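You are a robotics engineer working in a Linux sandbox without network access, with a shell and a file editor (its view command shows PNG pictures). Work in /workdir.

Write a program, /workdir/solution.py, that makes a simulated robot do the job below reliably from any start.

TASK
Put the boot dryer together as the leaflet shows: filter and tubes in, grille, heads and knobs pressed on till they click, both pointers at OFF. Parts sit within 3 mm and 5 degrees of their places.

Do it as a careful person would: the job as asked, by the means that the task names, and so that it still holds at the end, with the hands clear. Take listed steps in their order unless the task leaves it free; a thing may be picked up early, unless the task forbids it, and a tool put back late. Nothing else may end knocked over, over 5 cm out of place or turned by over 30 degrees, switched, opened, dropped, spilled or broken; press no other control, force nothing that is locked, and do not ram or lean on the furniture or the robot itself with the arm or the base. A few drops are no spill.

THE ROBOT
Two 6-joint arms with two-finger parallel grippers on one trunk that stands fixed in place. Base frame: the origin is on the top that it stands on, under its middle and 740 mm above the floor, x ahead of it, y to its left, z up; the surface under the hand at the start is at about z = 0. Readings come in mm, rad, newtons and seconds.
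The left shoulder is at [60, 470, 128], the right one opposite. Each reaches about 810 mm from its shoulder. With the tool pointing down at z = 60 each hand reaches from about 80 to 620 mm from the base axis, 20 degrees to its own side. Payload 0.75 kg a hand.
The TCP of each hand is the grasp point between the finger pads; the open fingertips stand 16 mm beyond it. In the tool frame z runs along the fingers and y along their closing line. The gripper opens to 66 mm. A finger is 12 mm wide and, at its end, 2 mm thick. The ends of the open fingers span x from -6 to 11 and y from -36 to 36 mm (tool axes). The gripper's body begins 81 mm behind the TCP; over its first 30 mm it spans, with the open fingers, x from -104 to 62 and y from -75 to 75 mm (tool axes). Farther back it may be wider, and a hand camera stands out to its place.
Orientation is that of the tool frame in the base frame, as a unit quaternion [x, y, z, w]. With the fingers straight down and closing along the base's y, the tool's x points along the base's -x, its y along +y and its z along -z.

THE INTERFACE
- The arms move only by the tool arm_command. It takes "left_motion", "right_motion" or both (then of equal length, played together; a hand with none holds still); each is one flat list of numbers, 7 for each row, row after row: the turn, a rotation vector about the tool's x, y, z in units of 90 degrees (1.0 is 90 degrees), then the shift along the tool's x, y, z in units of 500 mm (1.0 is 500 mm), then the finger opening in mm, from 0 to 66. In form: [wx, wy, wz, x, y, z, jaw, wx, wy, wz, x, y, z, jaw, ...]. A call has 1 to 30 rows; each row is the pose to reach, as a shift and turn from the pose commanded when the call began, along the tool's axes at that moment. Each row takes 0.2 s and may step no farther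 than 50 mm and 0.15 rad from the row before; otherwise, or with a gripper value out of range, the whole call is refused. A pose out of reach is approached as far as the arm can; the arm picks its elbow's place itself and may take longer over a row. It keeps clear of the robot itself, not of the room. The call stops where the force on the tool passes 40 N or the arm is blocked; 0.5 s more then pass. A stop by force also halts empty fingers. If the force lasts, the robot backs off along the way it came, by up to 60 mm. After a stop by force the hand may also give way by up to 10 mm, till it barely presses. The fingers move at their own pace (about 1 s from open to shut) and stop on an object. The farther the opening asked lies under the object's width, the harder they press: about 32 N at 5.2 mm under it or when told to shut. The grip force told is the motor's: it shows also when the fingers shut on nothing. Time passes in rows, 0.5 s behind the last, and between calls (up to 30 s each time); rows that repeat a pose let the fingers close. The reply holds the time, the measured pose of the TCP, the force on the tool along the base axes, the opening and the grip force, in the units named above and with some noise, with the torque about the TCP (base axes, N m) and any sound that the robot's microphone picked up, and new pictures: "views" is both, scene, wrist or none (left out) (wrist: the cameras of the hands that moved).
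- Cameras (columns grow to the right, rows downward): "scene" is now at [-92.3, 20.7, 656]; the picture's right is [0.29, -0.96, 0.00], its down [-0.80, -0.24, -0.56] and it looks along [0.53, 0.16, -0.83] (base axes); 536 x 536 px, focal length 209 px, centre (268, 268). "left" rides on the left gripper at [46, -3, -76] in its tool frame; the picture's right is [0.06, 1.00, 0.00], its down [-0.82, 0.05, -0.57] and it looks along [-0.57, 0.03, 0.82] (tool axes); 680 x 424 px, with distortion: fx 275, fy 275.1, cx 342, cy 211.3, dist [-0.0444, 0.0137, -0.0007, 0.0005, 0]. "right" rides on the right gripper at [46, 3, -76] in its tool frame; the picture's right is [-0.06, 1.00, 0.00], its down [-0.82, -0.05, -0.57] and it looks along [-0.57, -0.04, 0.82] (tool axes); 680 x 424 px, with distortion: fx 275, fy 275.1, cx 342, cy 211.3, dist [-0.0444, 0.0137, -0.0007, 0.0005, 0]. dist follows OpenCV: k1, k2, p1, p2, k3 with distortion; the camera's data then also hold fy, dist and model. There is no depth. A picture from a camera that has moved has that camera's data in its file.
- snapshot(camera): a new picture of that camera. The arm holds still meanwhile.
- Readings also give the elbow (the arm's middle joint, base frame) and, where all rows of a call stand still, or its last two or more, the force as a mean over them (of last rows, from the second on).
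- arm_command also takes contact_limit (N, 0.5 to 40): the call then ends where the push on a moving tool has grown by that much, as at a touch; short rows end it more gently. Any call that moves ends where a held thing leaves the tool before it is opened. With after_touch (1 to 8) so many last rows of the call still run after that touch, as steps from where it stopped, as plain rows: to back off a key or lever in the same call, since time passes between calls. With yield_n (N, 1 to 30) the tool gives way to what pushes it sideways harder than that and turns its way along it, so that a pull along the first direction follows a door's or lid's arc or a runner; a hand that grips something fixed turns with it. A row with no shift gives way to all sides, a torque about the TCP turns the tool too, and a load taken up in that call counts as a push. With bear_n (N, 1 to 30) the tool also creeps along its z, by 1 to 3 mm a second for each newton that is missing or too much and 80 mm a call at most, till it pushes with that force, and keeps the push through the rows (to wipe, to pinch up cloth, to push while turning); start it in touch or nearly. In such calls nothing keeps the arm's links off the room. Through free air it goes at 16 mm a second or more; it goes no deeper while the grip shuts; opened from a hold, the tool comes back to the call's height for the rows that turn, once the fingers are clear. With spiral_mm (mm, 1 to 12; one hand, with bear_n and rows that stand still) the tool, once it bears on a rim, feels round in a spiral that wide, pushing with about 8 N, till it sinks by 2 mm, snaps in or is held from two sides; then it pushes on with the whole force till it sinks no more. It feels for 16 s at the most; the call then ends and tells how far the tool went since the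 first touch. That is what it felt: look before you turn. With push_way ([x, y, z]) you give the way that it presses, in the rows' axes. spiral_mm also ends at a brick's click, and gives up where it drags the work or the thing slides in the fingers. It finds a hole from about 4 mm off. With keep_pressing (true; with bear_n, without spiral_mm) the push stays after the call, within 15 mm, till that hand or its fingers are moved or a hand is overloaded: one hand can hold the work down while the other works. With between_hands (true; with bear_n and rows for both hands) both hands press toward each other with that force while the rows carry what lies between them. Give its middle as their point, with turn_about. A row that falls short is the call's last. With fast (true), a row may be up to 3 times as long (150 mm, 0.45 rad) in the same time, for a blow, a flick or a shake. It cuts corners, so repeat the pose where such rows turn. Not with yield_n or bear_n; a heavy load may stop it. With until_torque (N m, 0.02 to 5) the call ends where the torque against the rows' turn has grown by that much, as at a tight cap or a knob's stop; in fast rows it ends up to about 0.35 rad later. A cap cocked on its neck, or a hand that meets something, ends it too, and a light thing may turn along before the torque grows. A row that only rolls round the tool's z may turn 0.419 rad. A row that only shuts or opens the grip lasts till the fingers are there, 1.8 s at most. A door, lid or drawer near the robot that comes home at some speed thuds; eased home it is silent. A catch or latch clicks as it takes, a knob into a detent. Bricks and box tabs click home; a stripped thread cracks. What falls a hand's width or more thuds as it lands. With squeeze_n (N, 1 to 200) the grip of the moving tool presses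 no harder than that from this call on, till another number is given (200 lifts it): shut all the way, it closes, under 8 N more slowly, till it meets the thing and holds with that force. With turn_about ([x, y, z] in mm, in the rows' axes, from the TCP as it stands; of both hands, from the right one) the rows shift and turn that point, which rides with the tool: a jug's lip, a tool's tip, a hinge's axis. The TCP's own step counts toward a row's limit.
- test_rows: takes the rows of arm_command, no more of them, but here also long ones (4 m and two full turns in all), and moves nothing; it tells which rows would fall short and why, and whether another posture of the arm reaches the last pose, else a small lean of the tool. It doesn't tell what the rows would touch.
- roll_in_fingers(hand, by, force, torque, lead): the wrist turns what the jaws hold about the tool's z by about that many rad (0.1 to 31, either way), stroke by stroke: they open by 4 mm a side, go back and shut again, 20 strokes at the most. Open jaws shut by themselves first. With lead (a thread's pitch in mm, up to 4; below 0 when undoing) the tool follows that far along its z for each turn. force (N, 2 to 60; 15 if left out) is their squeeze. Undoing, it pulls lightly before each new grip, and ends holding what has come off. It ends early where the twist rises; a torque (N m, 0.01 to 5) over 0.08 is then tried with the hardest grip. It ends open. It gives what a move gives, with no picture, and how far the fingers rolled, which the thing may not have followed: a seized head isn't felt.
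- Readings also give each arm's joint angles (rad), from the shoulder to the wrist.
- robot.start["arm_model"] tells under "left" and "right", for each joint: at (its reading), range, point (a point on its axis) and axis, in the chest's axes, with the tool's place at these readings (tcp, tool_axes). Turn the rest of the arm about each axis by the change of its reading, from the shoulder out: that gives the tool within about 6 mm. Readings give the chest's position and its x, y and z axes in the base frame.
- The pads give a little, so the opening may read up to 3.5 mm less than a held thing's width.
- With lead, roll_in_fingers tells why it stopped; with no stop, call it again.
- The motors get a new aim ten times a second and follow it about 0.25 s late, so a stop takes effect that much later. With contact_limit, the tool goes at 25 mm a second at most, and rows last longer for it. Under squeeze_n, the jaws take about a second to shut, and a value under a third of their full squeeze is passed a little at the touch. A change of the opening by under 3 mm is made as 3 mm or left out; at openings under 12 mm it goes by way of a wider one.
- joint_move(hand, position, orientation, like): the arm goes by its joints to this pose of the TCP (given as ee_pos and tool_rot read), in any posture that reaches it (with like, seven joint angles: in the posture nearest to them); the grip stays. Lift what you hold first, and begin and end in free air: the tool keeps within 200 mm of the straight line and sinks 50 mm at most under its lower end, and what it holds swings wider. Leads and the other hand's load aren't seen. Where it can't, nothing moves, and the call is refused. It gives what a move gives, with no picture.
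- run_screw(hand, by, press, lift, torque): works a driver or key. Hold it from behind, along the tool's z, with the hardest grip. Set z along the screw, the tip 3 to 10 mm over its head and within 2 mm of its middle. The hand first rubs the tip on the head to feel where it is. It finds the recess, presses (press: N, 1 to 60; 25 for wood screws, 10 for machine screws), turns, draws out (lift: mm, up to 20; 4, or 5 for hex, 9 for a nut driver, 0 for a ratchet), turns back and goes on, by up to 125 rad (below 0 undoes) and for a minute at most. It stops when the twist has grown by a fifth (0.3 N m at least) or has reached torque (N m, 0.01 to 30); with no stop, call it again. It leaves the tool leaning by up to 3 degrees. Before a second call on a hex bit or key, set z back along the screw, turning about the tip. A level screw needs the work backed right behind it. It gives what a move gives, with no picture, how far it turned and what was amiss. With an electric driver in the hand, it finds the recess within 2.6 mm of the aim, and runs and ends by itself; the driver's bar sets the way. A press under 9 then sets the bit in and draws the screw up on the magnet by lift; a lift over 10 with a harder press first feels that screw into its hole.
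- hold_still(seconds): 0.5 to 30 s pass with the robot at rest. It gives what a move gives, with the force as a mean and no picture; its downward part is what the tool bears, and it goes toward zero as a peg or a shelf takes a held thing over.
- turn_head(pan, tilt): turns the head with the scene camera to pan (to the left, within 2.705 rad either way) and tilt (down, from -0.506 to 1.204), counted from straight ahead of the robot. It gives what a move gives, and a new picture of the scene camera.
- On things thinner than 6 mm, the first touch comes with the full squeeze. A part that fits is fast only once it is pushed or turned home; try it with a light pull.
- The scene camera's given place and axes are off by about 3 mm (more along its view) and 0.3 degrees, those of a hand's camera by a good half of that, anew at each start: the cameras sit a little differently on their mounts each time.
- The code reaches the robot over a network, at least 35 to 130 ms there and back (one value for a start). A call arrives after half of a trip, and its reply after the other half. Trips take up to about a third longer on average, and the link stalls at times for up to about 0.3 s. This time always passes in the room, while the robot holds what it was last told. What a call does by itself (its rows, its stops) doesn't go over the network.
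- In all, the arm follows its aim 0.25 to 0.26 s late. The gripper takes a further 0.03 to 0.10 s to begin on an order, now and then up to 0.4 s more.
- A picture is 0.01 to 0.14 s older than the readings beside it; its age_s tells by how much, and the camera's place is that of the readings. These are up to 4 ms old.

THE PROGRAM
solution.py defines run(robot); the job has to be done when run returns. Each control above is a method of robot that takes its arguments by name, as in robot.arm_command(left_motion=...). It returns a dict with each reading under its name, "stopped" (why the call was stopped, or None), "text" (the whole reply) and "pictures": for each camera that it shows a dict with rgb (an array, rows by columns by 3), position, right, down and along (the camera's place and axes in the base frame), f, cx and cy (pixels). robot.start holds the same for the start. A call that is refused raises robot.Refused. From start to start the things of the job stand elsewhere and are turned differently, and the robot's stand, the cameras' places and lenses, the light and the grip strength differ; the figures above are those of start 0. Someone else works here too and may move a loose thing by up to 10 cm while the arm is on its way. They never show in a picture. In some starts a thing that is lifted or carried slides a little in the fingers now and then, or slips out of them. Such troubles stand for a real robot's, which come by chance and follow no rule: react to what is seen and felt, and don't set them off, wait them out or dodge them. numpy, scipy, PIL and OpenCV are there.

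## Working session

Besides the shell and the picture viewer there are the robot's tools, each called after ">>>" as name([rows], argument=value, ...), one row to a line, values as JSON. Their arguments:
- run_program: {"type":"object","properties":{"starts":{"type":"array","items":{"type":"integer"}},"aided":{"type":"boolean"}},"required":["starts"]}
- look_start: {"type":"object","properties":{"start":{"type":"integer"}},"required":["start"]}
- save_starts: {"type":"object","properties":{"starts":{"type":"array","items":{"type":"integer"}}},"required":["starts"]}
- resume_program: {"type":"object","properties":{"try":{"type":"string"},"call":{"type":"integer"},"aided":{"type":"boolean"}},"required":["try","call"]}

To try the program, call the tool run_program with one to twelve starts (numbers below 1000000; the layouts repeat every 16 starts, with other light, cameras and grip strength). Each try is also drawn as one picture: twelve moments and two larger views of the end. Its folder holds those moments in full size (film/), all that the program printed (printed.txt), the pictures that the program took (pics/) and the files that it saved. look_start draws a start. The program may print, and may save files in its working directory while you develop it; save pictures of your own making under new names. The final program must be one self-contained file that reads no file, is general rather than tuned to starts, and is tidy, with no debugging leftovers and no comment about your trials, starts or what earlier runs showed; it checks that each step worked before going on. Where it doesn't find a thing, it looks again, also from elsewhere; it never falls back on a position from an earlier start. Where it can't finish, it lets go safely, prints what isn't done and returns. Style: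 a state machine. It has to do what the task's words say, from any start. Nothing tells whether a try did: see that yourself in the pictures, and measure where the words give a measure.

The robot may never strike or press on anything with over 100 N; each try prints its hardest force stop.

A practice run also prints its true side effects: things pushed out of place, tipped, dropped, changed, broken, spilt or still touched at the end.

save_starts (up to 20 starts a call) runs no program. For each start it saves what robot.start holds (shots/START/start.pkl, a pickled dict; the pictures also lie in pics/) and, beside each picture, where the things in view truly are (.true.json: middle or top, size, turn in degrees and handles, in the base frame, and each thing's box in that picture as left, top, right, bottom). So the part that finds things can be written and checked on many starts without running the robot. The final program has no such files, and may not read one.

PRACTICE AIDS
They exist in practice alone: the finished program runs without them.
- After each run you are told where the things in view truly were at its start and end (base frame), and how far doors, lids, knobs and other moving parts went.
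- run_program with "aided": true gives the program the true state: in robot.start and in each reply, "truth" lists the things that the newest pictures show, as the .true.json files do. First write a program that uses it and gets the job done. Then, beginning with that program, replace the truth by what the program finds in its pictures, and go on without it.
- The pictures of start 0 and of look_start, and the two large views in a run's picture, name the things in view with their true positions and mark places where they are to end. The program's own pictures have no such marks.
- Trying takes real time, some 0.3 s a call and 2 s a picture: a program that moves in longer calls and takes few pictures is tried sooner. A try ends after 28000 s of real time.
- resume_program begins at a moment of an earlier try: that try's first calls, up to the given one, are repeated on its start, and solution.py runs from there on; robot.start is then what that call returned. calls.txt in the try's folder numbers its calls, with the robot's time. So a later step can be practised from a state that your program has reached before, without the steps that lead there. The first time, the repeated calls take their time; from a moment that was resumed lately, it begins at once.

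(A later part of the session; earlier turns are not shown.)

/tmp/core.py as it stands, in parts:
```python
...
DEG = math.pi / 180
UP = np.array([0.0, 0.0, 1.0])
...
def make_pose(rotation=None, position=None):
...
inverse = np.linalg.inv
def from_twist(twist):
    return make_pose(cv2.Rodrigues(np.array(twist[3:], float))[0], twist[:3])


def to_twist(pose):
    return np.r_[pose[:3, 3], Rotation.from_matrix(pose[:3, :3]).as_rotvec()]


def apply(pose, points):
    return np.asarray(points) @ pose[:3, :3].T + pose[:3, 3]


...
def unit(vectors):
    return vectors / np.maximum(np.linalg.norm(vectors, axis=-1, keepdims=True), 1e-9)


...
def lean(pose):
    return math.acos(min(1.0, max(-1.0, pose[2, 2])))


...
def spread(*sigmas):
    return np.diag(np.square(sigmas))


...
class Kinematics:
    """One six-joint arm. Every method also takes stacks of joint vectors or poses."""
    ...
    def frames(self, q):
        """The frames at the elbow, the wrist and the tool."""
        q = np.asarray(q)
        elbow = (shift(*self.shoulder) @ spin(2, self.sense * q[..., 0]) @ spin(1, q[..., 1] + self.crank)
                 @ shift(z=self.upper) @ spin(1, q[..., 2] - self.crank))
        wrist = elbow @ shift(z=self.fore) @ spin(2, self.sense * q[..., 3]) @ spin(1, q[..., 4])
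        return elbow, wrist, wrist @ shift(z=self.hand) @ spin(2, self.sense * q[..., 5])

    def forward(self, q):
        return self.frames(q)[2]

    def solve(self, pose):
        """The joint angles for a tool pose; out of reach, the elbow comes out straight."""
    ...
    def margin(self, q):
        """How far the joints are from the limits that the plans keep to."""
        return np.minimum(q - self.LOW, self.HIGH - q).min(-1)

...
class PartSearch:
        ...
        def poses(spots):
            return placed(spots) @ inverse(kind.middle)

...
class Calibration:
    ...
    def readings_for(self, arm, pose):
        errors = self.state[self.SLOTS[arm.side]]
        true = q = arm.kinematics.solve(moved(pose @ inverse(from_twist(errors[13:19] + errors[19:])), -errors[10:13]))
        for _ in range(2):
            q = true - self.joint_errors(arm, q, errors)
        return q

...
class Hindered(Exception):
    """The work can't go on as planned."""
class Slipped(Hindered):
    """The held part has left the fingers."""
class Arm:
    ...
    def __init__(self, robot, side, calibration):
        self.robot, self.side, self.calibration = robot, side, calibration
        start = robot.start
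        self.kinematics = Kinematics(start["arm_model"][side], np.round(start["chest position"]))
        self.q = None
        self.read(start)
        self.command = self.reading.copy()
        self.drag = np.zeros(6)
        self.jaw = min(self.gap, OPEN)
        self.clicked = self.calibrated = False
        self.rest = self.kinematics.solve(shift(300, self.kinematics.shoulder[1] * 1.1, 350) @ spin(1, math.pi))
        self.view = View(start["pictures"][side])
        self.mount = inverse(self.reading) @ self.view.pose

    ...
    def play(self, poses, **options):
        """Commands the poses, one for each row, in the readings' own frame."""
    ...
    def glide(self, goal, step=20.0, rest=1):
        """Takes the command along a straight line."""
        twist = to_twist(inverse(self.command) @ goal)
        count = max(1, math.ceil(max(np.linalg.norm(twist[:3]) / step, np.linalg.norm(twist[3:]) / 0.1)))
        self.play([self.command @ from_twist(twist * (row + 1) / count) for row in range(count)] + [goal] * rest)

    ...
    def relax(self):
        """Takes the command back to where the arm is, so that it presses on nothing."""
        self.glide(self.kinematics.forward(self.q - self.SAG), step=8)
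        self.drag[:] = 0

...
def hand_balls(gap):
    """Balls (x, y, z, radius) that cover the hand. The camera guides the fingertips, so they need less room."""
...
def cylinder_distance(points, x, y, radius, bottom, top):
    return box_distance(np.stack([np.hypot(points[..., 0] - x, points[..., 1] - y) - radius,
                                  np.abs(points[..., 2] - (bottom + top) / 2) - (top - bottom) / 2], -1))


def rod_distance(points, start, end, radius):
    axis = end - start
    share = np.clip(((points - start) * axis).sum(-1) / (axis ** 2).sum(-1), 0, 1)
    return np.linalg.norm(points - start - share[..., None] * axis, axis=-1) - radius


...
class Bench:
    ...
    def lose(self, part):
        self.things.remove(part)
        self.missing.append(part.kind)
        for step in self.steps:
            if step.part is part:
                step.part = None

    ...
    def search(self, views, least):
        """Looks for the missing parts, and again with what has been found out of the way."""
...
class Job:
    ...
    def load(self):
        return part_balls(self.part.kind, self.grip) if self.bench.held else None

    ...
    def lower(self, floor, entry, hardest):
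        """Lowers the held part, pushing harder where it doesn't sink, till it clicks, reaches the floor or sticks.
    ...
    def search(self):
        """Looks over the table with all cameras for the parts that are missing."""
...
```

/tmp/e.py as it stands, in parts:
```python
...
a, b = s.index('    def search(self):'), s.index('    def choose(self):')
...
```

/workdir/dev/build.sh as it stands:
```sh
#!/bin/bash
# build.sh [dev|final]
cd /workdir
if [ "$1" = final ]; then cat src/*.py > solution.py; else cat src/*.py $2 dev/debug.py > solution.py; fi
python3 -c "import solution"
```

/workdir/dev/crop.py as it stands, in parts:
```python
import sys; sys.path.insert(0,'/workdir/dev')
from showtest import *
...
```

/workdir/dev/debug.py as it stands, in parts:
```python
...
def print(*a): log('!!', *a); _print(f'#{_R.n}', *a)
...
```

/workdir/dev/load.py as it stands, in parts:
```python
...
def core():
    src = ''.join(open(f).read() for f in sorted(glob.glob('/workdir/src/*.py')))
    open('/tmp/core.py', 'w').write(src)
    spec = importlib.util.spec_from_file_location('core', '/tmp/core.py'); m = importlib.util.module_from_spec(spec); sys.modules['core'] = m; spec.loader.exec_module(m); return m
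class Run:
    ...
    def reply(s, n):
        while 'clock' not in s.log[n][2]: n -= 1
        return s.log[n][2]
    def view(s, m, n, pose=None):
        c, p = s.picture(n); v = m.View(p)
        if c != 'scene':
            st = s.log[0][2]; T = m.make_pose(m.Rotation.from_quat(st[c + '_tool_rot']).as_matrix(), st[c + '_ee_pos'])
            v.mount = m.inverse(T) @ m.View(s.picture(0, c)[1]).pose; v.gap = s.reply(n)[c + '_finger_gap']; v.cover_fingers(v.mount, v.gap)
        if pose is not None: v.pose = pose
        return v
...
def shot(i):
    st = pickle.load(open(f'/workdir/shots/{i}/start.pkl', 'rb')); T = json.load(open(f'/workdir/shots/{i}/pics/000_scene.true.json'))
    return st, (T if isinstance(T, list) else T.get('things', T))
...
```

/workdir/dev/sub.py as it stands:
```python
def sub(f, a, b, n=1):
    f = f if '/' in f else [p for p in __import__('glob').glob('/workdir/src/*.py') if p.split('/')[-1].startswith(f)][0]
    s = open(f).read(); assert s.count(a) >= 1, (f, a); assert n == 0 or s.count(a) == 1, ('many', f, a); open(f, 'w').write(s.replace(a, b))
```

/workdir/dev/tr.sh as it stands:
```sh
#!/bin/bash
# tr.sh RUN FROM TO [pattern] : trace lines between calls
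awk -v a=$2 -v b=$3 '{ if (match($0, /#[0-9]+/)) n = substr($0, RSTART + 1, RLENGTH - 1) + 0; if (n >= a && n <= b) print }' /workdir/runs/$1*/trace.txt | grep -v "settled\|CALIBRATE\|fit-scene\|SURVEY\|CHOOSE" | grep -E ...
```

```bash
cd /workdir; cat > dev/keepout.py <<'E'
import sys; sys.path.insert(0,'/workdir/dev')
from load import *
m = core(); st, _ = shot(0)
D = pickle.load(open('/workdir/runs/016_start0/keepout.pkl', 'rb'))
K = {s: m.Kinematics(st['arm_model'][s], np.round(st['chest position'])) for s in ('left', 'right')}
import collections, re
print(collections.Counter(re.sub(r'[-\d.]+', 'N', t.split('(')[1].split(';')[0]) if '(' in t else t[:30] for _, _, _, t in D))
rows = []
for s, q, c, t in D:
    if 'every row' in t: bad = 0
    elif "robot's body" in t: bad = 1
    else: continue
    elbow, wrist, tool = K[s].frames(q); B = m.hand_balls(66); P = m.apply(tool, B[:, :3])
    d = m.rod_distance(P, *m.POST) - B[:, 3]; f = m.cylinder_distance(P, *m.POST_FOOT) - B[:, 3]
    fore = (m.rod_distance(np.linspace(elbow[:3, 3], wrist[:3, 3], 8), *m.POST) - 42).min()
    short = float(re.search(r'short by ([\d.]+)', t).group(1)) if bad else 0
    rows.append((bad, c, d.min(), d.argmin(), f.min(), fore, short, *P[d.argmin()], *tool[:3, 3]))
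R = np.array(rows)
for lo in range(-12, 70, 4):
    k = (R[:, 2] >= lo) & (R[:, 2] < lo + 4); print(lo, k.sum(), R[k, 0].sum())
print(R[(R[:, 0] == 1) & (R[:, 2] > 5)][np.argsort(-R[(R[:, 0] == 1) & (R[:, 2] > 5)][:, 2])][:40].round())
E
python3 dev/keepout.py; grep -rh "contact_limit" runs/00*/calls.txt | head -5; grep -rh "now the measured" runs/00*/printed.txt | head -5 | cut -c1-250
```

```text
Counter({'every row is in reach': 669, 'row N: joint N at its end ': 153, "row N: the arm would meet the robot's body": 75, 'row N: the arm is stretched': 3})
-12 21 14.0
-8 18 9.0
-4 31 10.0
0 12 4.0
4 19 5.0
8 20 3.0
12 36 6.0
16 27 3.0
20 34 3.0
24 26 1.0
28 26 0.0
32 26 2.0
36 32 0.0
40 32 0.0
44 6 0.0
48 6 0.0
52 9 0.0
56 8 0.0
60 8 0.0
64 9 0.0
68 8 0.0
[[   1.   -5.  283.    1.  260.  384.   18.  133. -276.   37.  116. -309.   44.]
 [   1.   -1.  256.   39.  253.  323.    5.   71.  282.  129.  129.  315.   26.]
 [   1.   -6.  252.   36.  238.  282.    4.   49. -286.  102.   91. -323.    6.]
 [   1.   -7.  236.   35.  226.  273.   11.    5.  277.   91.  116.  328.   81.]
 [   1.   22.  223.   20.  216.  271.    7.  -23.  265.  149.   -4.  324.   42.]
 [   1.   10.  222.   35.  211.  237.    6.  104.  233.  106.  118.  329.   32.]
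 [   1.   -7.  219.   19.  199.  275.   32.   56. -260.   54.   40. -320.    8.]
 [   1.    4.  216.    9.  200.  263.   23.   11.  263.   71.   45.  312.   20.]
 [   1.    6.  215.   35.  209.  265.   21.  -19.  258.  148.    8.  318.   44.]
 [   1.    4.  209.   35.  189.  243.   22.    3.  252.   42.  109.  312.   28.]
 [   1.    9.  209.    9.  191.  271.   34.   29.  254.   63.   -6.  316.   31.]
 [   1.    7.  196.   39.  183.  206.   11.   41. -232.   81.  103. -327.   35.]
 [   1.    8.  188.   42.  186.  246.   16.   14.  227.  105.   73.  314.   21.]
 [   1.   11.  133.   39.  116.  206.   53.  -91.  166.  130.  -32.  181.   24.]
 [   1.    4.  107.   46.  128.  112.   58. -108. -177.  203. -109. -223.   18.]
 [   1.    2.   35.   39.   95.    2.    7.   27.  -52.  135.   89. -137.   72.]
 [   1.    2.   34.   46.  105.   -1.    5.   15.  -91.  203.  183.  -18.  150.]
 [   1.  -10.   27.   35.   68.   -8.   19.  -48.  -66.  104.  -13. -142.   15.]
 [   1.   -7.   23.   45.   14.   42.   22.   53.   59.   72.  101.  182.    5.]
 [   1.   -1.   22.   35.    3.   81.   14.    5.  -64.   23.  -83. -148.   12.]
 [   1.   21.   21.    0.   24.  174.   21.   14.   38.   47.   36.   69.   48.]
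 [   1.   16.   19.    1.   16.   68.   20.    9.   41.   29.   45.   31.   40.]
 [   1.   18.   18.    0.   76.  189.    4.    5.   31.  104.    7.   68.  102.]
 [   1.   -2.   18.   24.   28.   56.   50.   13.   55.   55.  123.   92.   10.]
 [   1.   -2.   15.   39.   14.   99.    9.   17.  -37.  117.   49.  -90.   11.]
 [   1.   15.   15.   40.   18.   97.   26.    2.  -40.  161.   46.  -74.   38.]
 [   1.   -2.   14.    1.   -2.   56.   52.  -12.   38.    7.   25.   31.   15.]
 [   1.   -1.   14.   40.   17.   38.   48.    8.  -54.   44.  130.  -99.   11.]
 [   1.   -7.   13.   34.   33.   -6.    4.  -42.  -55.  114.  -72. -111.   19.]
 [   1.    0.   13.   35.  136.    2.    4.  -71.  -51.  193.  -30. -142.  122.]
 [   1.   10.   10.   43.   72.   66.    7.   -5.  -33.  187.   27.  -43.   97.]
 [   1.    6.   10.   38.   24.   47.    3.   22.   20.  111.   79.   -3.   18.]
 [   1.    5.    8.   37.   46.    4.    4.  -10.  -44.  150.    3.  -93.   56.]
 [   1.   -9.    8.   39.   33.   -6.   23.    8.  -41.   88.   41. -126.    5.]
 [   1.    7.    7.   19.   37.   88.   20.  -18.  -56.   77.  -44. -121.   42.]
 [   1.    6.    6.   19.   68.   73.    6.   15.  -22.  145.   67.    4.   93.]
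 [   1.    5.    5.   11.   17.  109.   21.   23.    3.   34.   60.    6.   42.]]
   #58 t=91.3 arm_command {'bear_n': 20, 'spiral_mm': 4, 'push_way': [0.36345194550934523, -0.021837139516634827, 0.9313569791670664]} | the left tool went since the first touch: [-0.7, 0.5, -1.5] / heard: snap / stopped in row 3 (left hand): it sank
   #85 t=127.2 arm_command {'bear_n': 20, 'spiral_mm': 4, 'push_way': [0.36623478936122483, -0.025070568472072164, 0.9301846836290235]} | the left tool went since the first touch: [0.0, 0.0, -2.4] / heard: snap / stopped in row 3 (left hand): it sank
   #114 t=166.2 arm_command {'bear_n': 20, 'spiral_mm': 4, 'push_way': [0.38674359342811687, -0.018636656794016583, 0.9219989522585421]} | the right tool went since the first touch: [-0.2, -0.5, -7.2] / stopped in row 3 (right hand): it sank and bear
   #244 t=422.1 arm_command {'bear_n': 20, 'spiral_mm': 4, 'push_way': [0.37821354589774786, -0.023264529288227143, 0.9254259967044632]} | the right tool went since the first touch: [1.0, 1.3, -7.2] / stopped in row 3 (right hand): it sank and bears 
   #271 t=472.6 arm_command {'bear_n': 20, 'spiral_mm': 4, 'push_way': [0.63263024648167, -0.015458011336180888, 0.7742996972245773]} | the left tool went since the first touch: [3.7, -4.7, -8.3] / heard: snap / stopped in row 3 (left hand): it sank 
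```

```bash
cd /workdir; cat >> dev/keepout.py <<'E'
print()
for dl in (0, 8, 12, 16, 20):
    cl = np.minimum(R[:, 1], np.minimum(R[:, 2], R[:, 5]) - dl); near = R[:, 2] < 100
    print(dl, 'bad accepted', ((cl > 5) & (R[:, 0] == 1) & near).sum(), 'good refused', ((cl <= 5) & (R[:, 0] == 0) & near & (R[:,1] > 5)).sum(), 'of', ((R[:, 0] == 0) & near & (R[:,1] > 5)).sum())
E
python3 dev/keepout.py | tail -5
cat > dev/trail.py <<'E'
import sys; sys.path.insert(0,'/workdir/dev')
from load import *
m = core(); A = m.Arm
pose = lambda r, s: m.make_pose(m.Rotation.from_quat(r[s + '_tool_rot']).as_matrix(), r[s + '_ee_pos'])
E = []
for d in sorted(sum([glob.glob(f'/workdir/runs/{a}*') for a in sys.argv[1:]], [])):
  log = pickle.load(open(d + '/log.pkl', 'rb'))[0]; st = log[0][2]; S = pickle.load(open(d + '/states.pkl', 'rb'))
  for s in ('left', 'right'):
    K = m.Kinematics(st['arm_model'][s], np.round(st['chest position'])); C = pose(st, s); drag = np.zeros(6)
    for n, (call, kw, r) in enumerate(log):
      if s + '_motion' in kw:
        if 'reach' in r['text'] or 'bear_n' in kw: break
        rows = np.reshape(kw[s + '_motion'], (-1, 7)); P = [C @ m.from_twist(np.r_[w[3:6] * 500, w[:3] * np.pi / 2]) for w in rows]
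        for ch in np.diff(K.solve(np.array([C, *P])), axis=0): drag = np.clip(drag + ch, -A.FRICTION, A.FRICTION)
        C = pose(r, s) if 'now the measured' in r['text'] else P[-1]
        state = [x[1] for x in S if x[0] < n][-1]
        if state not in ('press', 'tamp', 'twist', 'put_aside') and len(rows) < 30:
            q = K.solve(pose(r, s)); X = K.forward(q - A.SAG + drag); t = m.to_twist(m.inverse(C) @ X)
            E.append((*(K.solve(C) - (q - A.SAG + drag)), np.linalg.norm(t[:3]), np.linalg.norm(t[3:]), len(rows), state == 'take'))
E = np.array(E); np.set_printoptions(precision=4)
print(len(E)); print(np.median(E, 0)); print(np.percentile(np.abs(E), [50, 90, 99, 99.9, 100], axis=0))
E
python3 dev/trail.py 013 014
```

```text
0 bad accepted 9 good refused 1 of 326
8 bad accepted 4 good refused 36 of 326
12 bad accepted 3 good refused 68 of 326
16 bad accepted 0 good refused 93 of 326
20 bad accepted 0 good refused 119 of 326
3050
[-0.0003  0.0038  0.0001  0.0053  0.0018 -0.0026  2.8897  0.0115  2.      0.    ]
[[ 0.0023  0.0057  0.0041  0.0076  0.004   0.0045  2.8897  0.0115  2.      0.    ]
 [ 0.0075  0.0132  0.0107  0.0174  0.0097  0.0126  5.1256  0.0187 20.      1.    ]
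 [ 0.0307  0.0235  0.0208  0.0246  0.0159  0.0228 13.8039  0.0289 28.      1.    ]
 [ 0.0655  0.0486  0.0915  0.0308  0.0325  0.0328 43.5928  0.0912 29.      1.    ]
 [ 0.0794  0.0835  0.1496  0.0365  0.0687  0.0451 60.4639  0.161  29.      1.    ]]
```

```bash
cd /workdir; sed -i 's|^            E.append|            if np.linalg.norm(t[:3]) > 11: print(os.path.basename(d), n, s, state, len(rows), t[:3].round(), (K.solve(C) - (q - A.SAG + drag)).round(3), r[s + "_contact_force"], r["stopped"])\n            E.append|' dev/trail.py; python3 dev/trail.py 013 014 | head -60 | cut -c1-170
```

```text
013_start16 333 left align 2 [-8.  4.  7.] [-0.   -0.03  0.02 -0.01 -0.01  0.01] [4.8, -8.5, 0.7] None
013_start17 523 left approach 23 [-7. -2.  8.] [ 0.    0.04 -0.12  0.02  0.07  0.04] [5.5, -1.8, -1.4] None
013_start19 952 left align 4 [ -9. -23.   3.] [-0.05 -0.    0.   -0.02 -0.01 -0.03] [-11.1, 0.8, -1.4] None
013_start19 953 left align 3 [-14. -25.   0.] [-0.05 -0.    0.01 -0.02 -0.01 -0.03] [-4.5, -4.0, 2.1] None
013_start19 955 left align 2 [-12. -27.   0.] [-0.05  0.    0.01 -0.03 -0.02 -0.02] [-5.4, -6.8, 4.7] None
013_start19 956 left align 2 [-13. -29.  -1.] [-0.06  0.01  0.   -0.03 -0.02 -0.03] [-6.6, -6.0, 4.6] None
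013_start19 957 left align 2 [-14. -33.   0.] [-0.07  0.01 -0.   -0.03 -0.01 -0.03] [-14.4, -0.4, 2.3] None
013_start19 958 left align 2 [-14. -36.   1.] [-0.07  0.01 -0.01 -0.03 -0.01 -0.03] [-14.7, -0.8, 0.9] None
013_start19 959 left align 2 [-16. -39.   3.] [-0.07  0.   -0.01 -0.04 -0.01 -0.03] [-15.6, -2.2, 0.3] None
013_start19 960 left align 2 [-16. -41.   3.] [-0.08  0.   -0.01 -0.04 -0.01 -0.03] [-9.8, -6.5, 3.0] None
013_start20 121 left lift 4 [ 8.  0. 11.] [ 0.   -0.02 -0.    0.    0.    0.01] [-0.4, -0.8, -2.7] None
013_start20 270 left align 5 [-4. 13. -4.] [ 0.02  0.    0.01  0.01  0.   -0.  ] [8.2, -3.8, 4.6] None
013_start20 271 left align 3 [ -9.  26. -17.] [ 0.04  0.02  0.02  0.02  0.01 -0.  ] [8.0, 0.5, 19.0] None
013_start20 273 left align 3 [-14.  36. -34.] [ 0.06  0.04  0.04  0.03  0.01 -0.  ] [6.5, 5.9, 30.4] None
013_start20 281 left align 5 [-7. 11. -7.] [0.02 0.01 0.01 0.01 0.02 0.  ] [10.6, -5.6, 5.0] None
013_start20 282 left align 3 [-13.  24. -19.] [ 0.04  0.03  0.02  0.02  0.03 -0.01] [12.7, -0.9, 14.4] None
013_start20 284 left align 3 [-18.  35. -36.] [ 0.06  0.05  0.04  0.03  0.03 -0.01] [15.2, -0.3, 30.0] None
013_start21 303 left align 4 [-27.  -1. -54.] [0.   0.08 0.05 0.   0.03 0.  ] [1.9, -1.7, 37.2] None
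013_start21 312 left align 2 [ -8.  -2. -13.] [-0.    0.02  0.01  0.01  0.   -0.  ] [0.0, 0.3, 14.8] None
013_start21 314 left align 2 [-17.  -2. -29.] [-0.    0.04  0.03  0.    0.   -0.  ] [-1.9, 1.3, 28.4] None
013_start21 323 left align 2 [ -9.  -1. -15.] [-0.    0.02  0.02  0.    0.   -0.01] [0.3, 0.6, 15.8] None
013_start21 325 left align 2 [-18.   0. -30.] [ 0.    0.04  0.03  0.    0.01 -0.  ] [-0.9, 1.4, 31.1] None
013_start21 334 left align 2 [-10.  -1. -14.] [-0.    0.02  0.02  0.    0.01 -0.  ] [-0.1, -0.7, 16.0] None
013_start21 336 left align 2 [-18.  -2. -29.] [ 0.    0.04  0.03 -0.    0.01  0.01] [-0.1, 1.7, 30.1] None
013_start21 345 left align 2 [ -8.  -0. -14.] [-0.    0.02  0.01  0.    0.01 -0.  ] [0.4, -0.6, 15.0] None
013_start21 347 left align 2 [-17.  -0. -29.] [ 0.    0.04  0.03  0.    0.01 -0.  ] [-3.1, 3.3, 27.0] None
013_start21 356 left align 2 [ -9.  -0. -14.] [-0.    0.02  0.02  0.    0.   -0.01] [1.1, -0.2, 14.9] None
013_start21 358 left align 2 [-19.   1. -29.] [ 0.    0.04  0.04  0.    0.01 -0.  ] [0.1, 0.7, 29.8] None
013_start21 367 left align 2 [-10.   1. -14.] [ 0.    0.02  0.02  0.    0.01 -0.  ] [1.1, -1.1, 15.2] None
013_start21 369 left align 2 [-18.   1. -29.] [ 0.    0.04  0.03  0.01  0.01 -0.01] [0.5, 1.9, 30.0] None
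013_start21 378 left align 2 [ -8.  -1. -12.] [-0.    0.02  0.01  0.    0.    0.  ] [0.4, -0.3, 12.6] None
013_start21 380 left align 2 [-17.  -2. -26.] [-0.    0.04  0.03  0.    0.01 -0.  ] [-1.0, 1.1, 27.5] None
013_start23 401 right lift 4 [12. -3. 16.] [ 0.   -0.03  0.01  0.01 -0.01  0.  ] [0.6, 2.1, -2.3] None
014_start18 120 left lift 4 [ 4.  2. 13.] [ 0.   -0.03  0.01  0.01 -0.01  0.  ] [0.8, -1.2, -1.9] None
014_start18 243 left align 2 [7. 0. 9.] [-0.   -0.02  0.01  0.01 -0.01 -0.  ] [1.3, -0.9, -3.0] None
014_start18 244 left align 2 [ 7. -0.  9.] [-0.   -0.02  0.01  0.   -0.01 -0.  ] [2.3, -1.4, -2.1] None
014_start20 119 left lift 4 [ 7.  2. 10.] [ 0.   -0.03  0.01  0.01 -0.01 -0.  ] [0.1, 0.2, -2.4] None
014_start20 248 left align 2 [8. 1. 8.] [ 0.   -0.02  0.01  0.01 -0.01 -0.  ] [-0.3, 0.8, -2.9] None
014_start20 344 left align 2 [ 7. -2.  9.] [-0.   -0.02  0.01  0.   -0.   -0.  ] [6.2, -8.1, 0.4] None
014_start20 346 left align 2 [ 7. -3.  8.] [-0.   -0.02  0.01 -0.   -0.    0.  ] [5.6, -9.2, 0.5] None
014_start20 347 left align 2 [ 7. -2.  8.] [-0.   -0.02  0.01 -0.   -0.01  0.  ] [5.3, -9.2, 0.1] None
014_start20 348 left align 2 [ 8. -1.  8.] [-0.   -0.02  0.01  0.   -0.01 -0.  ] [3.4, -5.1, -0.9] None
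014_start20 513 right lift 4 [ 7. -5.  8.] [ 0.   -0.02  0.01  0.01 -0.01 -0.01] [0.9, 0.7, -4.0] None
014_start21 546 right take 2 [ 8. -2.  8.] [ 0.   -0.03  0.02  0.02 -0.01 -0.  ] [0.2, 8.9, -1.6] None
014_start21 548 right lift 4 [11. -3. 10.] [ 0.   -0.03  0.01  0.01 -0.01  0.  ] [0.8, 0.7, -3.5] None
3050
[-0.0003  0.0038  0.0001  0.0053  0.0018 -0.0026  2.8897  0.0115  2.      0.    ]
[[ 0.0023  0.0057  0.0041  0.0076  0.004   0.0045  2.8897  0.0115  2.      0.    ]
 [ 0.0075  0.0132  0.0107  0.0174  0.0097  0.0126  5.1256  0.0187 20.      1.    ]
 [ 0.0307  0.0235  0.0208  0.0246  0.0159  0.0228 13.8039  0.0289 28.      1.    ]
 [ 0.0655  0.0486  0.0915  0.0308  0.0325  0.0328 43.5928  0.0912 29.      1.    ]
 [ 0.0794  0.0835  0.1496  0.0365  0.0687  0.0451 60.4639  0.161  29.      1.    ]]
```

```bash
cd /workdir; cp -r src /tmp/src_v15; W=170 dev/tr.sh 015_start28 60 135 | grep -v "fit dryer" | head -90
```

```text
 #64 search ['air filter'] 1.15 
 air filter@[236.6 255. 11. ] lean 0 yaw 0.0 r=1.39 truth [233.0, 253.0, 11.0] yaw -31.0 tilt 0
#64 APPROACH left air filter@[236.6 255. 11. ] lean 0 yaw 0.0 tilt 10 aside=False
 #66 fit air filter: m=0.85 n=174 s=0.44 d=[ 0.4 -2.7 -0.3] [-0.3 -0.2 0. ]
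#66 TAKE
 #68 fit air filter: m=0.92 n=173 s=0.44 d=[ 0.2 -0.1 -0.3] [-0.1 -0. 0. ]
#73 LIFT
 #75 fit air filter: m=0.92 n=104 s=0.42 d=[ 2.9 -0.2 0.4] [-0.3 -0.6 0. ]
 #75 fit air filter: m=0.92 n=104 s=0.44 d=[ 2.9 -0.2 0.4] [-0.4 -0.7 0. ]
 pads in part [-3. 0.4 16.6] gap 39.8 air filter@[236.1 252.2 55.2] lean 1 yaw -0.0 truth [232.0, 253.0, 55.0] yaw -31.0 tilt 0
#75 CARRY
 #77 fit air filter: m=0.92 n=104 s=0.46 d=[-0.1 0.1 0.1] [0. 0.1 0. ]
 #77 fit air filter: m=0.92 n=104 s=0.46 d=[-0.1 0.1 0.1] [0. 0.2 0. ]
 pads in part [-2.9 0.3 16.5] gap 39.8 air filter@[368.2 100.9 111.8] lean 1 yaw 0.9 truth [365.0, 102.0, 112.0] yaw -30.0 tilt 1
#77 ALIGN
 #80 fit air filter: m=0.90 n=104 s=0.45 d=[ 0. -0. -0.] [-0.1 0. -0. ]
 #80 fit air filter: m=0.90 n=104 s=0.45 d=[-0. -0. -0.] [-0.1 0. -0. ]
 pads in part [-3. 0.3 16.5] gap 39.8 air filter@[368.8 98.8 99.2] lean 0 yaw 1.0 truth [366.0, 100.0, 100.0] yaw -30.0 tilt 1
#84 PRESS
 #85 push 0 h=10.5 off [-0.5 -0.2] F [1.6 0.4 2.6] gap 39.8
 #86 push 0 h=8.8 off [ 0.5 -0.6] F [1. 0.3 7.1] gap 39.6
 #87 push 0 h=8.8 off [ 0.5 -0.7] F [-0.4 0.1 10.8] gap 39.6
 #89 fit air filter: m=0.92 n=104 s=0.44 d=[ 0.1 -0.1 -0.1] [-0.1 -0. -0. ]
 #89 fit air filter: m=0.92 n=104 s=0.44 d=[ 0.1 -0.1 -0.1] [-0.1 -0.1 0. ]
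 pads in part [-3. 0.4 16.6] gap 39.6 air filter@[369.1 98.2 85.8] lean 1 yaw 1.0 truth [366.0, 99.0, 87.0] yaw -30.0 tilt 1
#89 ALIGN
 #92 fit air filter: m=0.92 n=104 s=0.44 d=[-0.1 0.1 0.1] [0. 0.1 0. ]
 #92 fit air filter: m=0.92 n=104 s=0.44 d=[-0.1 0.1 0.1] [0. 0.1 0. ]
 pads in part [-3. 0.3 16.5] gap 39.8 air filter@[369.5 99.1 103.7] lean 0 yaw 1.1 truth [366.0, 100.0, 105.0] yaw -30.0 tilt 1
#97 PRESS
 #98 push 0 h=13.1 off [ 0.5 -0.8] F [-0.1 0.1 1.3] gap 39.8
 #99 push 0 h=11.0 off [ 0.4 -0.6] F [-0.3 0.3 2.5] gap 39.8
 #100 push 0 h=9.2 off [ 0.5 -0.8] F [ 0.7 -0.3 2.7] gap 39.8
 #101 push 0 h=8.9 off [ 0.8 -1.3] F [-0.9 0.8 8.1] gap 39.6
 #103 fit air filter: m=0.92 n=104 s=0.42 d=[-0. -0. -0.] [-0. 0. -0.]
 #103 fit air filter: m=0.92 n=104 s=0.42 d=[-0. -0. -0.] [ 0. 0. -0.]
 pads in part [-2.9 0.3 16.5] gap 39.8 air filter@[369.1 98.5 85.9] lean 0 yaw 1.0 truth [366.0, 99.0, 87.0] yaw -30.0 tilt 1
#103 ALIGN
 #106 fit air filter: m=0.94 n=104 s=0.46 d=[ 0. 0. -0.] [-0. -0. 0.]
 #106 fit air filter: m=0.94 n=104 s=0.46 d=[ 0. 0. -0.] [-0. -0. 0.]
 pads in part [-3. 0.3 16.5] gap 39.8 air filter@[370.7 99.9 100.7] lean 0 yaw 1.3 truth [368.0, 101.0, 102.0] yaw -30.0 tilt 1
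#109 PRESS
 #110 push 0 h=11.3 off [-0.2 -0.1] F [-1.2 0.1 0.5] gap 39.8
 #111 push 0 h=8.8 off [ 0.3 -0.8] F [-0.1 -0.1 3.8] gap 39.6
 #112 push 0 h=8.7 off [ 0.5 -1.2] F [ 0.5 -0.6 11.4] gap 39.6
 #113 t=228.1 arm_command {'bear_n': 9, 'spiral_mm': 5, 'push_way': [0.1538404425249953, -0.023303690187881625, 0.9878208624377907]} | the left tool went since the first 
 #115 push 0 h=8.6 off [2.3 0.4] F [-0.1 -5. 7.2] gap 39.8
 #117 fit air filter: m=0.95 n=106 s=0.46 d=[ 0.1 -0.1 0. ] [-0.8 -0.8 0. ]
 #117 fit air filter: m=0.95 n=106 s=0.47 d=[ 0.1 -0.1 0. ] [-0.9 -0.8 0. ]
 pads in part [-2.8 0.2 16.6] gap 39.8 air filter@[371.5 99.7 85.8] lean 2 yaw 4.7 truth [368.0, 101.0, 87.0] yaw -27.0 tilt 1
#117 ALIGN
 #120 fit air filter: m=0.91 n=106 s=0.45 d=[-0. 0.1 0.1] [0.1 0.1 0. ]
 #120 fit air filter: m=0.92 n=107 s=0.45 d=[0. 0.1 0.1] [0.1 0. 0. ]
 pads in part [-2.8 0.1 16.5] gap 39.8 air filter@[367.9 97. 104. ] lean 0 yaw 0.6 truth [365.0, 98.0, 105.0] yaw -31.0 tilt 0
#125 PRESS
 #126 push 0 h=12.3 off [ 0.1 -1. ] F [ 1.5 -0.5 1. ] gap 39.8
 #127 push 0 h=11.9 off [ 0.5 -1.4] F [ 0.9 -1. 2.9] gap 39.8
 #128 push 4 h=10.0 off [-0.1 -0.6] F [-1. 1.5 -0.5] gap 39.8
 #129 push 2 h=9.8 off [-0.2 -0.5] F [-0.4 0.5 0.4] gap 39.8
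 #130 push 5 h=8.8 off [ 0.2 -0.2] F [ 2.2 -1. 4.7] gap 39.8
 #131 push 4 h=8.6 off [ 0.3 -0.3] F [ 1.5 -0.9 4.8] gap 39.8
 #132 push 8 h=8.5 off [ 0.5 -0.2] F [ 1.2 -0.8 11.2] gap 39.6
 #134 fit air filter: m=0.92 n=106 s=0.41 d=[ 0.1 -0.3 -0.2] [-0.3 -0.1 -0. ]
 #134 fit air filter: m=0.91 n=106 s=0.41 d=[ 0.1 -0.3 -0.2] [-0.4 -0. -0. ]
 pads in part [-2.9 0.3 16.7] gap 39.8 air filter@[370.2 99.9 85.3] lean 1 yaw 3.7 truth [367.0, 101.0, 87.0] yaw -28.0 tilt 1
!! press: the air filter doesn't go in
#134 RECOVER
```

```bash
cd /workdir; cat > /tmp/p1.py <<'E'
import sys; sys.path.insert(0, 'dev')
from sub import sub
# --- arm
sub('e', '''    def play(self, poses, **options):
        """Commands the poses, one for each row, in the readings' own frame."""
        for first in range(0, len(poses), 30):
            batch, rows = poses[first:first + 30], []
''', '''    def play(self, poses):
        """Commands the poses, one for each row, in the readings' own frame."""
        for first in range(0, len(poses), 30):
            batch, rows = poses[first:first + 30], []
            trail = self.kinematics.solve(self.command) - self.q - self.drag
''')
sub('e', '''[float(value) for value in rows]}, **options)''', '''[float(value) for value in rows]})''')
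sub('e', '''            self.command = self.reading.copy() if "now the measured one" in reply["text"] else batch[-1]
            if reply["stopped"] and "left the tool" in reply["stopped"]:
                raise Slipped("the part slipped out of the fingers")
            if reply["stopped"] and not options.get("bear_n"):
                raise Hindered(f"the {self.side} arm was stopped: {reply['stopped']}")
''', '''            self.command = batch[-1]
            if "now the measured one" in reply["text"]:
                self.command = self.reading.copy()
            elif "out of reach" in reply["text"]:
                self.command = self.kinematics.forward(self.q + trail + self.drag)
            if reply["stopped"] and "left the tool" in reply["stopped"]:
                raise Slipped("the part slipped out of the fingers")
            if reply["stopped"]:
                raise Hindered(f"the {self.side} arm was stopped: {reply['stopped']}")

    def check_arrival(self, command):
        if np.linalg.norm((self.kinematics.forward(self.q - self.SAG + self.drag) - command)[:3, 3]) > 22:
            raise Hindered(f"the {self.side} arm is held up")
''')
sub('e', '''max() < 40 and np.abs(goal - start).max() / count < 0.12
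                        and Rotation.from_matrix(steps[:, :3, :3]).magnitude().max() < 0.14):''', '''max() < 32 and np.abs(goal - start).max() / count < 0.12
                        and Rotation.from_matrix(steps[:, :3, :3]).magnitude().max() < 0.13):''')
sub('e', '''        self.play(poses)

    def trail_toward''', '''        self.play(poses)
        self.check_arrival(poses[-1])

    def trail_toward''')
sub('e', '''        """Moves through free air to a true pose."""
        self.glide(self.kinematics.forward(self.calibration.readings_for(self, pose) + self.trail_toward(pose)), step)
''', '''        """Moves a short way through free air to a true pose."""
        goal = self.calibration.readings_for(self, pose)
        if lean(inverse(self.pose) @ pose) > 0.5 or np.abs(goal - self.q).max() > 1.2 or self.kinematics.margin(goal) < -0.25:
            raise Hindered(f"the {self.side} hand can't get there in a straight line")
        command = self.kinematics.forward(goal + self.trail_toward(pose))
        self.glide(command, step)
        self.check_arrival(command)
''')
# --- planner
sub('f', '''np.array([-160.0, 0.0, 640.0]), 28.0)''', '''np.array([-160.0, 0.0, 640.0]), 42.0)''')
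sub('f', '''        self.floor = 0.0
        self.random''', '''        self.floor = self.whim = 0.0
        self.random''')
sub('f', '''            cost = 1.5 * abs(tilt - 15 * DEG) + 1.5 * (tilt < 0) + 2.5 * foot_unseen
''', '''            cost = 1.5 * abs(tilt - 15 * DEG) + 1.5 * (tilt < 0) + 2.5 * foot_unseen + self.random.uniform(0, self.whim)
''')
sub('f', '''    """Finds grasps and routes that keep the arms clear of everything known. It works with true joint angles."""
''', '''    """Finds grasps and routes that keep the arms clear of everything known. It works with true joint angles.

    The hands stay above its floor. Its whim is a random share in the costs, so that a failed grasp isn't repeated.
    """
''')
# --- vision
sub('c', '''    angles, along, across = np.arange(0, 360, 2) * DEG, np.linspace(5.5, 13, 12), np.linspace(-3.5, 3.5, 29)
    rays''', '''    if unit(apply(inverse(knob.pose), view.pose[:3, 3]) - knob.kind.height * UP)[2] < math.sin(18 * DEG):
        return None
    angles, along, across = np.arange(0, 360, 2) * DEG, np.linspace(5.5, 13, 12), np.linspace(-3.5, 3.5, 29)
    rays''')
sub('b', '''(19.6, 22)), (8,), proud=6)''', '''(19.6, 22)), (10,), proud=5)''')
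# --- job
sub('h', '''        if self.misses == 2 and (self.arm.pose[2, 3] - self.over(0)[2, 3]) > step.entry:
            self.lower(floor, step.entry, 7)
            arm.play([arm.command] * 3, bear_n=9, spiral_mm=5, push_way=[float(way) for way in -arm.command[2, :3]])
            arm.relax()
''', '')
sub('h', '''            if sits[2, 3] > 6 or lean''', '''            if sits[2, 3] > (step.entry - 2 if kind.proud else 6) or lean''')
sub('h', '''            if part in bench.loose:
                bench.lose(part)
            raise''', '''            bench.lose(part)
            raise''')
sub('h', '''        self.aside, self.tamped = None, False
''', '''        self.aside, self.tamps, planner.whim = None, 0, 0.7 * max(self.setbacks - 1, 0)
''')
sub('h', '''        self.setbacks = self.rounds = self.misses = self.unfound = 0
        self.tamped = False
''', '''        self.setbacks = self.rounds = self.misses = self.tamps = self.unfound = 0
''')
sub('h', '''spread(1.5, 1.5, 3, 0.03, 0.03, 0.001))
        seen''', '''spread(1.5, 1.5, 3, 0.05, 0.05, 0.001))
        seen''')
sub('h', '''        centred = seen and np.hypot(*sits[:2, 3]) < 3 and lean(sits) < 5 * DEG
        if part.kind.clicks:
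            seated = arm.clicked or part is step.part or (self.tamped and centred and sits[2, 3] < 1.5)
        else:
            seated = centred and sits[2, 3] < (2.5 if self.tamped or part.kind.bore else 1.0)
        if centred and not seated and not self.tamped and sits[2, 3] < step.entry - 2:
            return self.tamp
''', '''        entered = seen and self.entered(step, sits)
        down = entered and lean(sits) < 4 * DEG and sits[2, 3] < (2.5 if part.kind.bore else 1 + 0.5 * self.tamps)
        seated = arm.clicked or part is step.part or (down and (self.tamps > 1 or not part.kind.clicks))
        if entered and not seated and self.tamps < 3:
            return self.tamp
''')
sub('h', '''    def over(self, height):''', '''    @staticmethod
    def entered(step, sits):
        """Whether a part with that pose over its seat has found its way in."""
        return np.hypot(*sits[:2, 3]) < 3.5 and lean(sits) < 12 * DEG and abs(sits[2, 3]) < step.entry - 2

    def over(self, height):''')
sub('h', '''                sits = inverse(bench.goal(step)) @ part.pose
                if np.hypot(*sits[:2, 3]) < 3 and lean(sits) < 5 * DEG and abs(sits[2, 3]) < step.entry - 2:
''', '''                if self.entered(step, inverse(bench.goal(step)) @ part.pose):
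''')
sub('h', '''        self.tamped, rotation = True, arm.pose[:3, :3]
        corner = min((rotation @ (x, 0, 16) for x in (-6, 11)), key=lambda corner: corner[2])
        goal = self.bench.goal(self.step)
        self.turn, self.grip = np.eye(4), inverse(make_pose(rotation, apply(goal, part.kind.height * UP) - corner)) @ goal
        proud = part.pose[2, 3] - goal[2, 3]
''', '''        goal, rotation = self.bench.goal(self.step), arm.pose[:3, :3]
        corner = min((rotation @ (x, 0, 16) for x in (-6, 11)), key=lambda corner: corner[2])
        high_side = -part.pose[:3, 2] * (1, 1, 0) / max(lean(part.pose), 6 * DEG) * (0 if part.kind.bore else 10)
        spot = apply(goal, part.kind.height * UP) + high_side
        self.turn, self.grip = np.eye(4), inverse(make_pose(rotation, spot - corner)) @ goal
        proud = part.pose[2, 3] - goal[2, 3] + part.kind.radius * lean(part.pose)
        self.tamps += 1
''')
sub('h', '''self.HARDEST_PUSH if part.kind.clicks else 16)''', '''self.HARDEST_PUSH if part.kind.clicks or self.tamps > 1 else 16)''')
E
python3 /tmp/p1.py; cat dev/plantest.py | head -40
```

```text
from bench import *
from core import *
import time
from multiprocessing import Pool
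def world(i):
    st,T=shot(i); cal=Calibration()
    class Rb: start=st
    arms=[Arm(Rb,s,cal) for s in ('left','right')]
    for a in arms: a.q=a.rest.copy()
    seen={}
    for j in SHOTS:
        if j%16==i%16:
            for f in glob.glob(f'/workdir/shots/{j}/pics/*.true.json'):
                J=json.load(open(f))
                for o in (J if isinstance(J,list) else J.get('things',J)):
                    if o['name'] in KINDS and abs(o['centre'][1])<560 and o['centre'][0]<800 and not(o['name']=='leaflet' and np.linalg.norm(np.array(o['centre'][:2])-T[0]['centre'][:2])>330): seen[o['name'],round(o['centre'][0]/8),round(o['centre'][1]/8)]=o
    W=[]
    for t in things(seen.values()):
        if any(w.kind is t.kind and np.linalg.norm(w.pose[:3,3]-t.pose[:3,3])<20 for w in W): continue
        W.append(t)
    for t in W:
        if t.o['tilt']>45: t.pose=shift(*t.o['centre'][:2])@spin(2,(t.o['yaw']+FLIP*180)*DEG)@resting(t.kind,True)
        if getattr(t.kind,'pointer',0): t.aimed=True
    d=[t for t in W if t.kind is HOUSING][0]
    if not any(t.kind is LEAFLET for t in W): W.append(Thing(LEAFLET,d.pose@shift(y=125)))
    return arms,W,d
FLIP=int(os.environ.get('FLIP',0))
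def one(i):
    arms,W,d=world(i); P=Planner(arms,W); done=[]; line='%2d n=%d'%(i,len(W)); t0=time.time()
    S=[(FILTER,[(0,-38,66)]),(GRILLE,[(0,-38,66)]),(HEAT_KNOB,[(-68,-48,66)]),(TIMER_KNOB,[(68,-48,66)]),(GLOVE_TUBE,[(-124,3,66),(124,3,66)]),(BOOT_TUBE,[(-60,43,66),(60,43,66)]),(GLOVE_HEAD,[(-124,3,160.4),(124,3,160.4)]),(BOOT_HEAD,[(-60,43,215.2),(60,43,215.2)])]
    for k,seats in S:
        for it in range(6):
            if not seats: break
            O=[(P.grasp(p,d.pose@shift(*s)),p,s) for p in W if p.kind is k and p not in done for s in seats]
            if not O: line+=' absent'; break
            G=[o for o in O if o[0]]
            if G:
                g,p,s=min(G,key=lambda o:o[0].cost); turn=P.arrival(g.arm,p,d.pose@shift(*s),g.tool); p.pose=d.pose@shift(*s); done.append(p); seats.remove(s)
                line+=' %s%d/%.0f'%(g.arm.side[0],round(180-lean(g.tool)/DEG),g.cost)+('t%.0f'%(heading(turn)/DEG) if p.aimed and abs(heading(turn))>.01 else '')
            else:
```

```bash
cd /workdir; W=200 dev/tr.sh 015_start28 300 900 "!!|APPROACH|RESULT|heard|TWIST|TAMP|search|r=|stopped" | head -70
```

```text
!! press: the air filter doesn't go in
!! verify: the air filter doesn't sit in its place
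#340 APPROACH left air filter@[370.3 103. 78.4] lean 2 yaw 10.0 tilt 10 aside=False
 RESULT air filter@[370.7 103.8 77.8] lean 5 yaw 10.1 rel [0.9 0.8 0.9] survey turn 106.1 truth [368.0, 106.0, 80.0] yaw -23.0 tilt 8
#345 APPROACH left filter grille@[222.1 22.9 13.5] lean 0 yaw 0.0 tilt 20 aside=False
!! DROP filter grille 14/16 angle 0 from [391. 140. 108.] [([383.0, 135.0, 92.0], 29)]
!! lift: dropped
 #390 search ['filter grille'] 1.15
 #390 search ['filter grille'] 0.95 
 filter grille@[401.6 149.4 79.5] lean 0 yaw 0.0 r=0.98 truth [399.0, 152.0, 80.0] yaw -142.0 tilt 0
#390 APPROACH left filter grille@[401.6 149.4 79.5] lean 0 yaw 0.0 tilt 10 aside=False
 #426 t=709.2 arm_command {} | heard: snap
 #429 t=714.4 arm_command {} | heard: pop
 RESULT filter grille@[369.4 105.1 79.5] lean 0 yaw -68.7 rel [0. 0. 0.] survey turn 27.3 truth [384.0, 126.0, 92.0] yaw 141.0 tilt 29
#433 APPROACH left heat knob@[254.6 -55.5 10.2] lean 0 yaw 0.0 tilt 20 aside=False
#436 APPROACH left heat knob@[254.6 -57.6 9.9] lean 0 yaw -79.8 tilt 20 aside=False
 #450 t=746.0 arm_command {} | heard: thud
!! DROP heat knob 10/28 angle 0 from [383. 141. 251.] [([377.0, 69.0, 77.0], 0)]
!! lift: dropped
 #481 search ['heat knob'] 1.15 
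 heat knob@[377.2 67.4 76.2] lean 0 yaw 0.0 r=1.36 truth [377.0, 69.0, 77.0] yaw -59.0 tilt 0
#481 APPROACH left heat knob@[377.2 67.4 76.2] lean 0 yaw 0.0 tilt 20 aside=False
#483 APPROACH left heat knob@[378.1 67.5 76.2] lean 0 yaw -58.4 tilt 10 aside=False
 #510 t=861.7 arm_command {} | heard: snap
 #511 t=863.7 arm_command {} | heard: pop
 RESULT heat knob@[367.5 180.2 78.4] lean 0 yaw -101.0 rel [-4.2 -0.1 2.1] survey turn -4.7 truth [365.0, 184.0, 78.0] yaw -102.0 tilt 0
#517 APPROACH left heat knob@[367.8 184.4 76.3] lean 0 yaw -101.3 tilt 20 aside=False
#526 TWIST
 RESULT heat knob@[367.3 200. 77.8] lean 1 yaw -122.4 rel [-0. -0.4 1.5] survey turn -24.0 truth [364.0, 203.0, 78.0] yaw -122.0 tilt 0
#538 APPROACH left heat knob@[367.5 200. 76.3] lean 0 yaw -122.4 tilt 10 aside=False
#547 TWIST
 RESULT heat knob@[367.5 200. 76.3] lean 0 yaw 15.2 rel [ 0. -0. 0.] survey turn 113.5 truth [363.0, 223.0, 78.0] yaw -101.0 tilt 0
#563 APPROACH left heat knob@[365.7 223.8 76.3] lean 0 yaw 13.1 tilt 10 aside=False
#565 APPROACH left heat knob@[365.8 220.4 76.5] lean 0 yaw -102.0 tilt 10 aside=False
#575 TWIST
 RESULT heat knob@[363. 231.2 76.2] lean 0 yaw 144.6 rel [0. 0. 0.] survey turn -114.4 truth [362.0, 265.0, 77.0] yaw -142.0 tilt 0
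 #623 search ['glove tube'] 1.15
 #623 search ['glove tube'] 0.95 
 glove tube@[-332.5 -221.7 153.5] lean 66 yaw 45.0 r=1.09 truth [249.0, 434.0, 55.0] yaw 59.0 tilt 0
#623 APPROACH left heat knob@[363. 231.2 76.2] lean 0 yaw 144.6 tilt 10 aside=False
!! approach: the heat knob isn't where it was
#631 APPROACH left heat knob@[363. 231.3 76.3] lean 0 yaw 144.5 tilt 10 aside=False
!! approach: the heat knob isn't where it was
#639 APPROACH left heat knob@[363. 231.3 76.3] lean 0 yaw 144.5 tilt 10 aside=False
!! approach: the heat knob isn't where it was
#647 APPROACH left heat knob@[363. 231.3 76.3] lean 0 yaw 144.5 tilt 10 aside=False
!! approach: the heat knob isn't where it was
#655 APPROACH left heat knob@[363. 231.3 76.3] lean 0 yaw 144.5 tilt 10 aside=False
!! approach: the heat knob isn't where it was
#663 APPROACH left heat knob@[363. 231.3 76.3] lean 0 yaw 144.5 tilt 10 aside=False
!! approach: the heat knob isn't where it was
#671 APPROACH left heat knob@[363. 231.3 76.3] lean 0 yaw 144.5 tilt 10 aside=False
!! approach: the heat knob isn't where it was
#679 APPROACH left heat knob@[363. 231.3 76.3] lean 0 yaw 144.5 tilt 10 aside=False
!! approach: the heat knob isn't where it was
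!! Not done: heat knob, timer knob, glove tube, glove tube, boot tube, boot tube, glove head, glove head, boot head, boot head
```

```bash
cd /workdir; cat > /tmp/p2.py <<'E'
import sys; sys.path.insert(0, 'dev')
from sub import sub
sub('e', '''            self.clicked |= any("snap" in line for line in reply["text"].splitlines() if line.startswith("heard"))
''', '''            for sound in re.findall(r"\\b(snap|pop)\\b", "".join(re.findall("heard:.*", reply["text"]))):
                self.clicked = sound == "snap"
''')
sub('a', 'import math\n', 'import math\nimport re\n')
sub('h', '''        self.bench.held, arm.clicked = part, False
        return self.twist if part is self.step.part else self.lift''', '''        self.bench.held, arm.clicked = part, part is self.step.part
        return self.twist if arm.clicked else self.lift''')
sub('h', '''seated = arm.clicked or part is step.part or (down''', '''seated = arm.clicked or (down''')
sub('h', '''        if not seated:
            if not seen:''', '''        if not seated:
            step.part = None
            if not seen:''')
sub('h', '''self.bench.held and (arm.clicked or self.part is self.step.part):''', '''self.bench.held and arm.clicked:''')
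E
python3 /tmp/p2.py; dev/build.sh final; cp solution.py /tmp/core.py; cat dev/bench.py | head -30; cd dev; timeout 550 python3 plantest.py
```

```text
from load import *
m=core()
KINDS={k.name:k for k in (m.FILTER,m.GRILLE,m.HEAT_KNOB,m.TIMER_KNOB,m.GLOVE_TUBE,m.BOOT_TUBE,m.GLOVE_HEAD,m.BOOT_HEAD,m.HOUSING,m.LEAFLET)}
CUBE=m.unit(m.grid(*[(-1,0,1)]*3))
def blob(b): b=np.array(b,float); return (b[:,None,:3]+b[:,None,3:]*CUBE).reshape(-1,3)
def cover(v,st,rep):
    for s in ('left','right'):
        K=m.Kinematics(st['arm_model'][s],np.round(st['chest position']))
        q=K.solve(m.make_pose(m.Rotation.from_quat(rep[s+'_tool_rot']).as_matrix(),rep[s+'_ee_pos']))
        el,wr,to=K.frames(q); sh=K.shoulder
        hb=m.hand_balls(66); hb=np.c_[m.apply(to,hb[:,:3]),np.maximum(hb[:,3],4)+6]
        for g in ([(*sh,50),(*el[:3,3],55)],[(*el[:3,3],55),(*wr[:3,3],50)],hb[:10],hb[10:20],hb[20:]): v.covered|=v.hull(blob(g))
        v.covered|=v.hull(np.vstack([m.circle(*sh[:2],r,z)[:,:3] for r,z in ((120,0),(120,14),(85,120))])); v.covered|=v.hull(m.grid([-190,0],[sh[1]-75,sh[1]+75],[0,40]))
    v.covered|=v.hull(m.circle(0,0,58,0)[:,:3])|v.hull(blob([(*(m.POST[1]*s),26) for s in np.linspace(0,.85,8)]))
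def things(T):
    out=[]
    for o in T:
        if o['name'] in KINDS:
            k=KINDS[o['name']]; P=m.shift(*o['centre'][:2],o['foot_top_z'][0])@m.spin(2,o['yaw']*m.DEG)
            if k is m.LEAFLET: P=P@m.shift(y=-96.5)
            t=m.Thing(k,P); t.o=o; out.append(t)
    return out
def cases():
    for d in sorted(glob.glob('/workdir/runs/010_*')):
        r=Run(os.path.basename(d))
        if r.log[-1][0]!='snapshot': continue
        n=len(r.log)-1; v=m.View(r.picture(n)[1]); cover(v,r.log[0][2],r.reply(n)); yield 'p'+d.split('start')[1],v,things(r.log[n][2]['truth'])
    for i in SHOTS:
        st,T=shot(i); v=m.View(st['pictures']['scene']); cover(v,st,st); yield 's%d'%i,v,things(T)
 0 n=14 l10/6 l20/6 l20/7 r10/7 l10/3 l44/4 l20/4 l55/7 l10/4 r10/4 l37/4 l65/8 t=6
 1 n=14 l10/6 l10/6 l10/7 l10/7 l10/3 l20/3 l10/3 l20/3 r10/4 l10/4 l20/4 l20/4 t=4
 2 n=14 l10/6 l10/6 l20/7 l20/7 l20/3 l44/4 l20/3 l50/7 l10/4 r20/4 l30/4 l57/7 t=6
 3 n=14 l10/6 l10/6 l10/7 r10/7 l20/3 l37/4 l20/3 l40/7 l20/4 r20/4 l30/4 l50/6 t=6
 4 n=14 l10/6 r20/6 l30/7 r10/7 l10/3 l50/4 l20/3 l55/8 l10/4 r20/4 l37/4 r44/5 t=6
 5 n=14 l20/6 r20/6 r30/8 l30/15t60 l10/3 l44/4 l10/3 l40/7 l10/4 r10/4 l20/3 r44/5 t=5
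 6 n=14 l20/6 l20/5 l10/7 r10/7 l10/3 l44/4 l20/3 l50/7 l20/4 r20/4 l30/4 l57/7 t=6
 7 n=14 l10/6 l10/6 l20/7 l10/7 l10/3 l20/3 l10/3 l10/3 l10/4 r30/4 l10/3 l20/4 t=4multiprocessing.pool.RemoteTraceback: 
"""
Traceback (most recent call last):
  File "/workdir/dev/plantest.py", line 29, in one
    arms,W,d=world(i); P=Planner(arms,W); done=[]; line='%2d n=%d'%(i,len(W)); t0=time.time()
             ~~~~~^^^
  File "/workdir/dev/plantest.py", line 22, in world
    if t.o['tilt']>45: t.pose=shift(*t.o['centre'][:2])@spin(2,(t.o['yaw']+FLIP*180)*DEG)@resting(t.kind,True)
                                                                                          ^^^^^^^
NameError: name 'resting' is not defined
"""

The above exception was the direct cause of the following exception:

Traceback (most recent call last):
  File "/workdir/dev/plantest.py", line 49, in <module>
    for l in p.imap(one,[int(a) for a in sys.argv[1:]] or range(16)): print(l,flush=True)
             ~~~~~~^^^^^^^^^^^^^^^^^^^^^^^^^^^^^^^^^^^^^^^^^^^^^^^^^
NameError: name 'resting' is not defined
```

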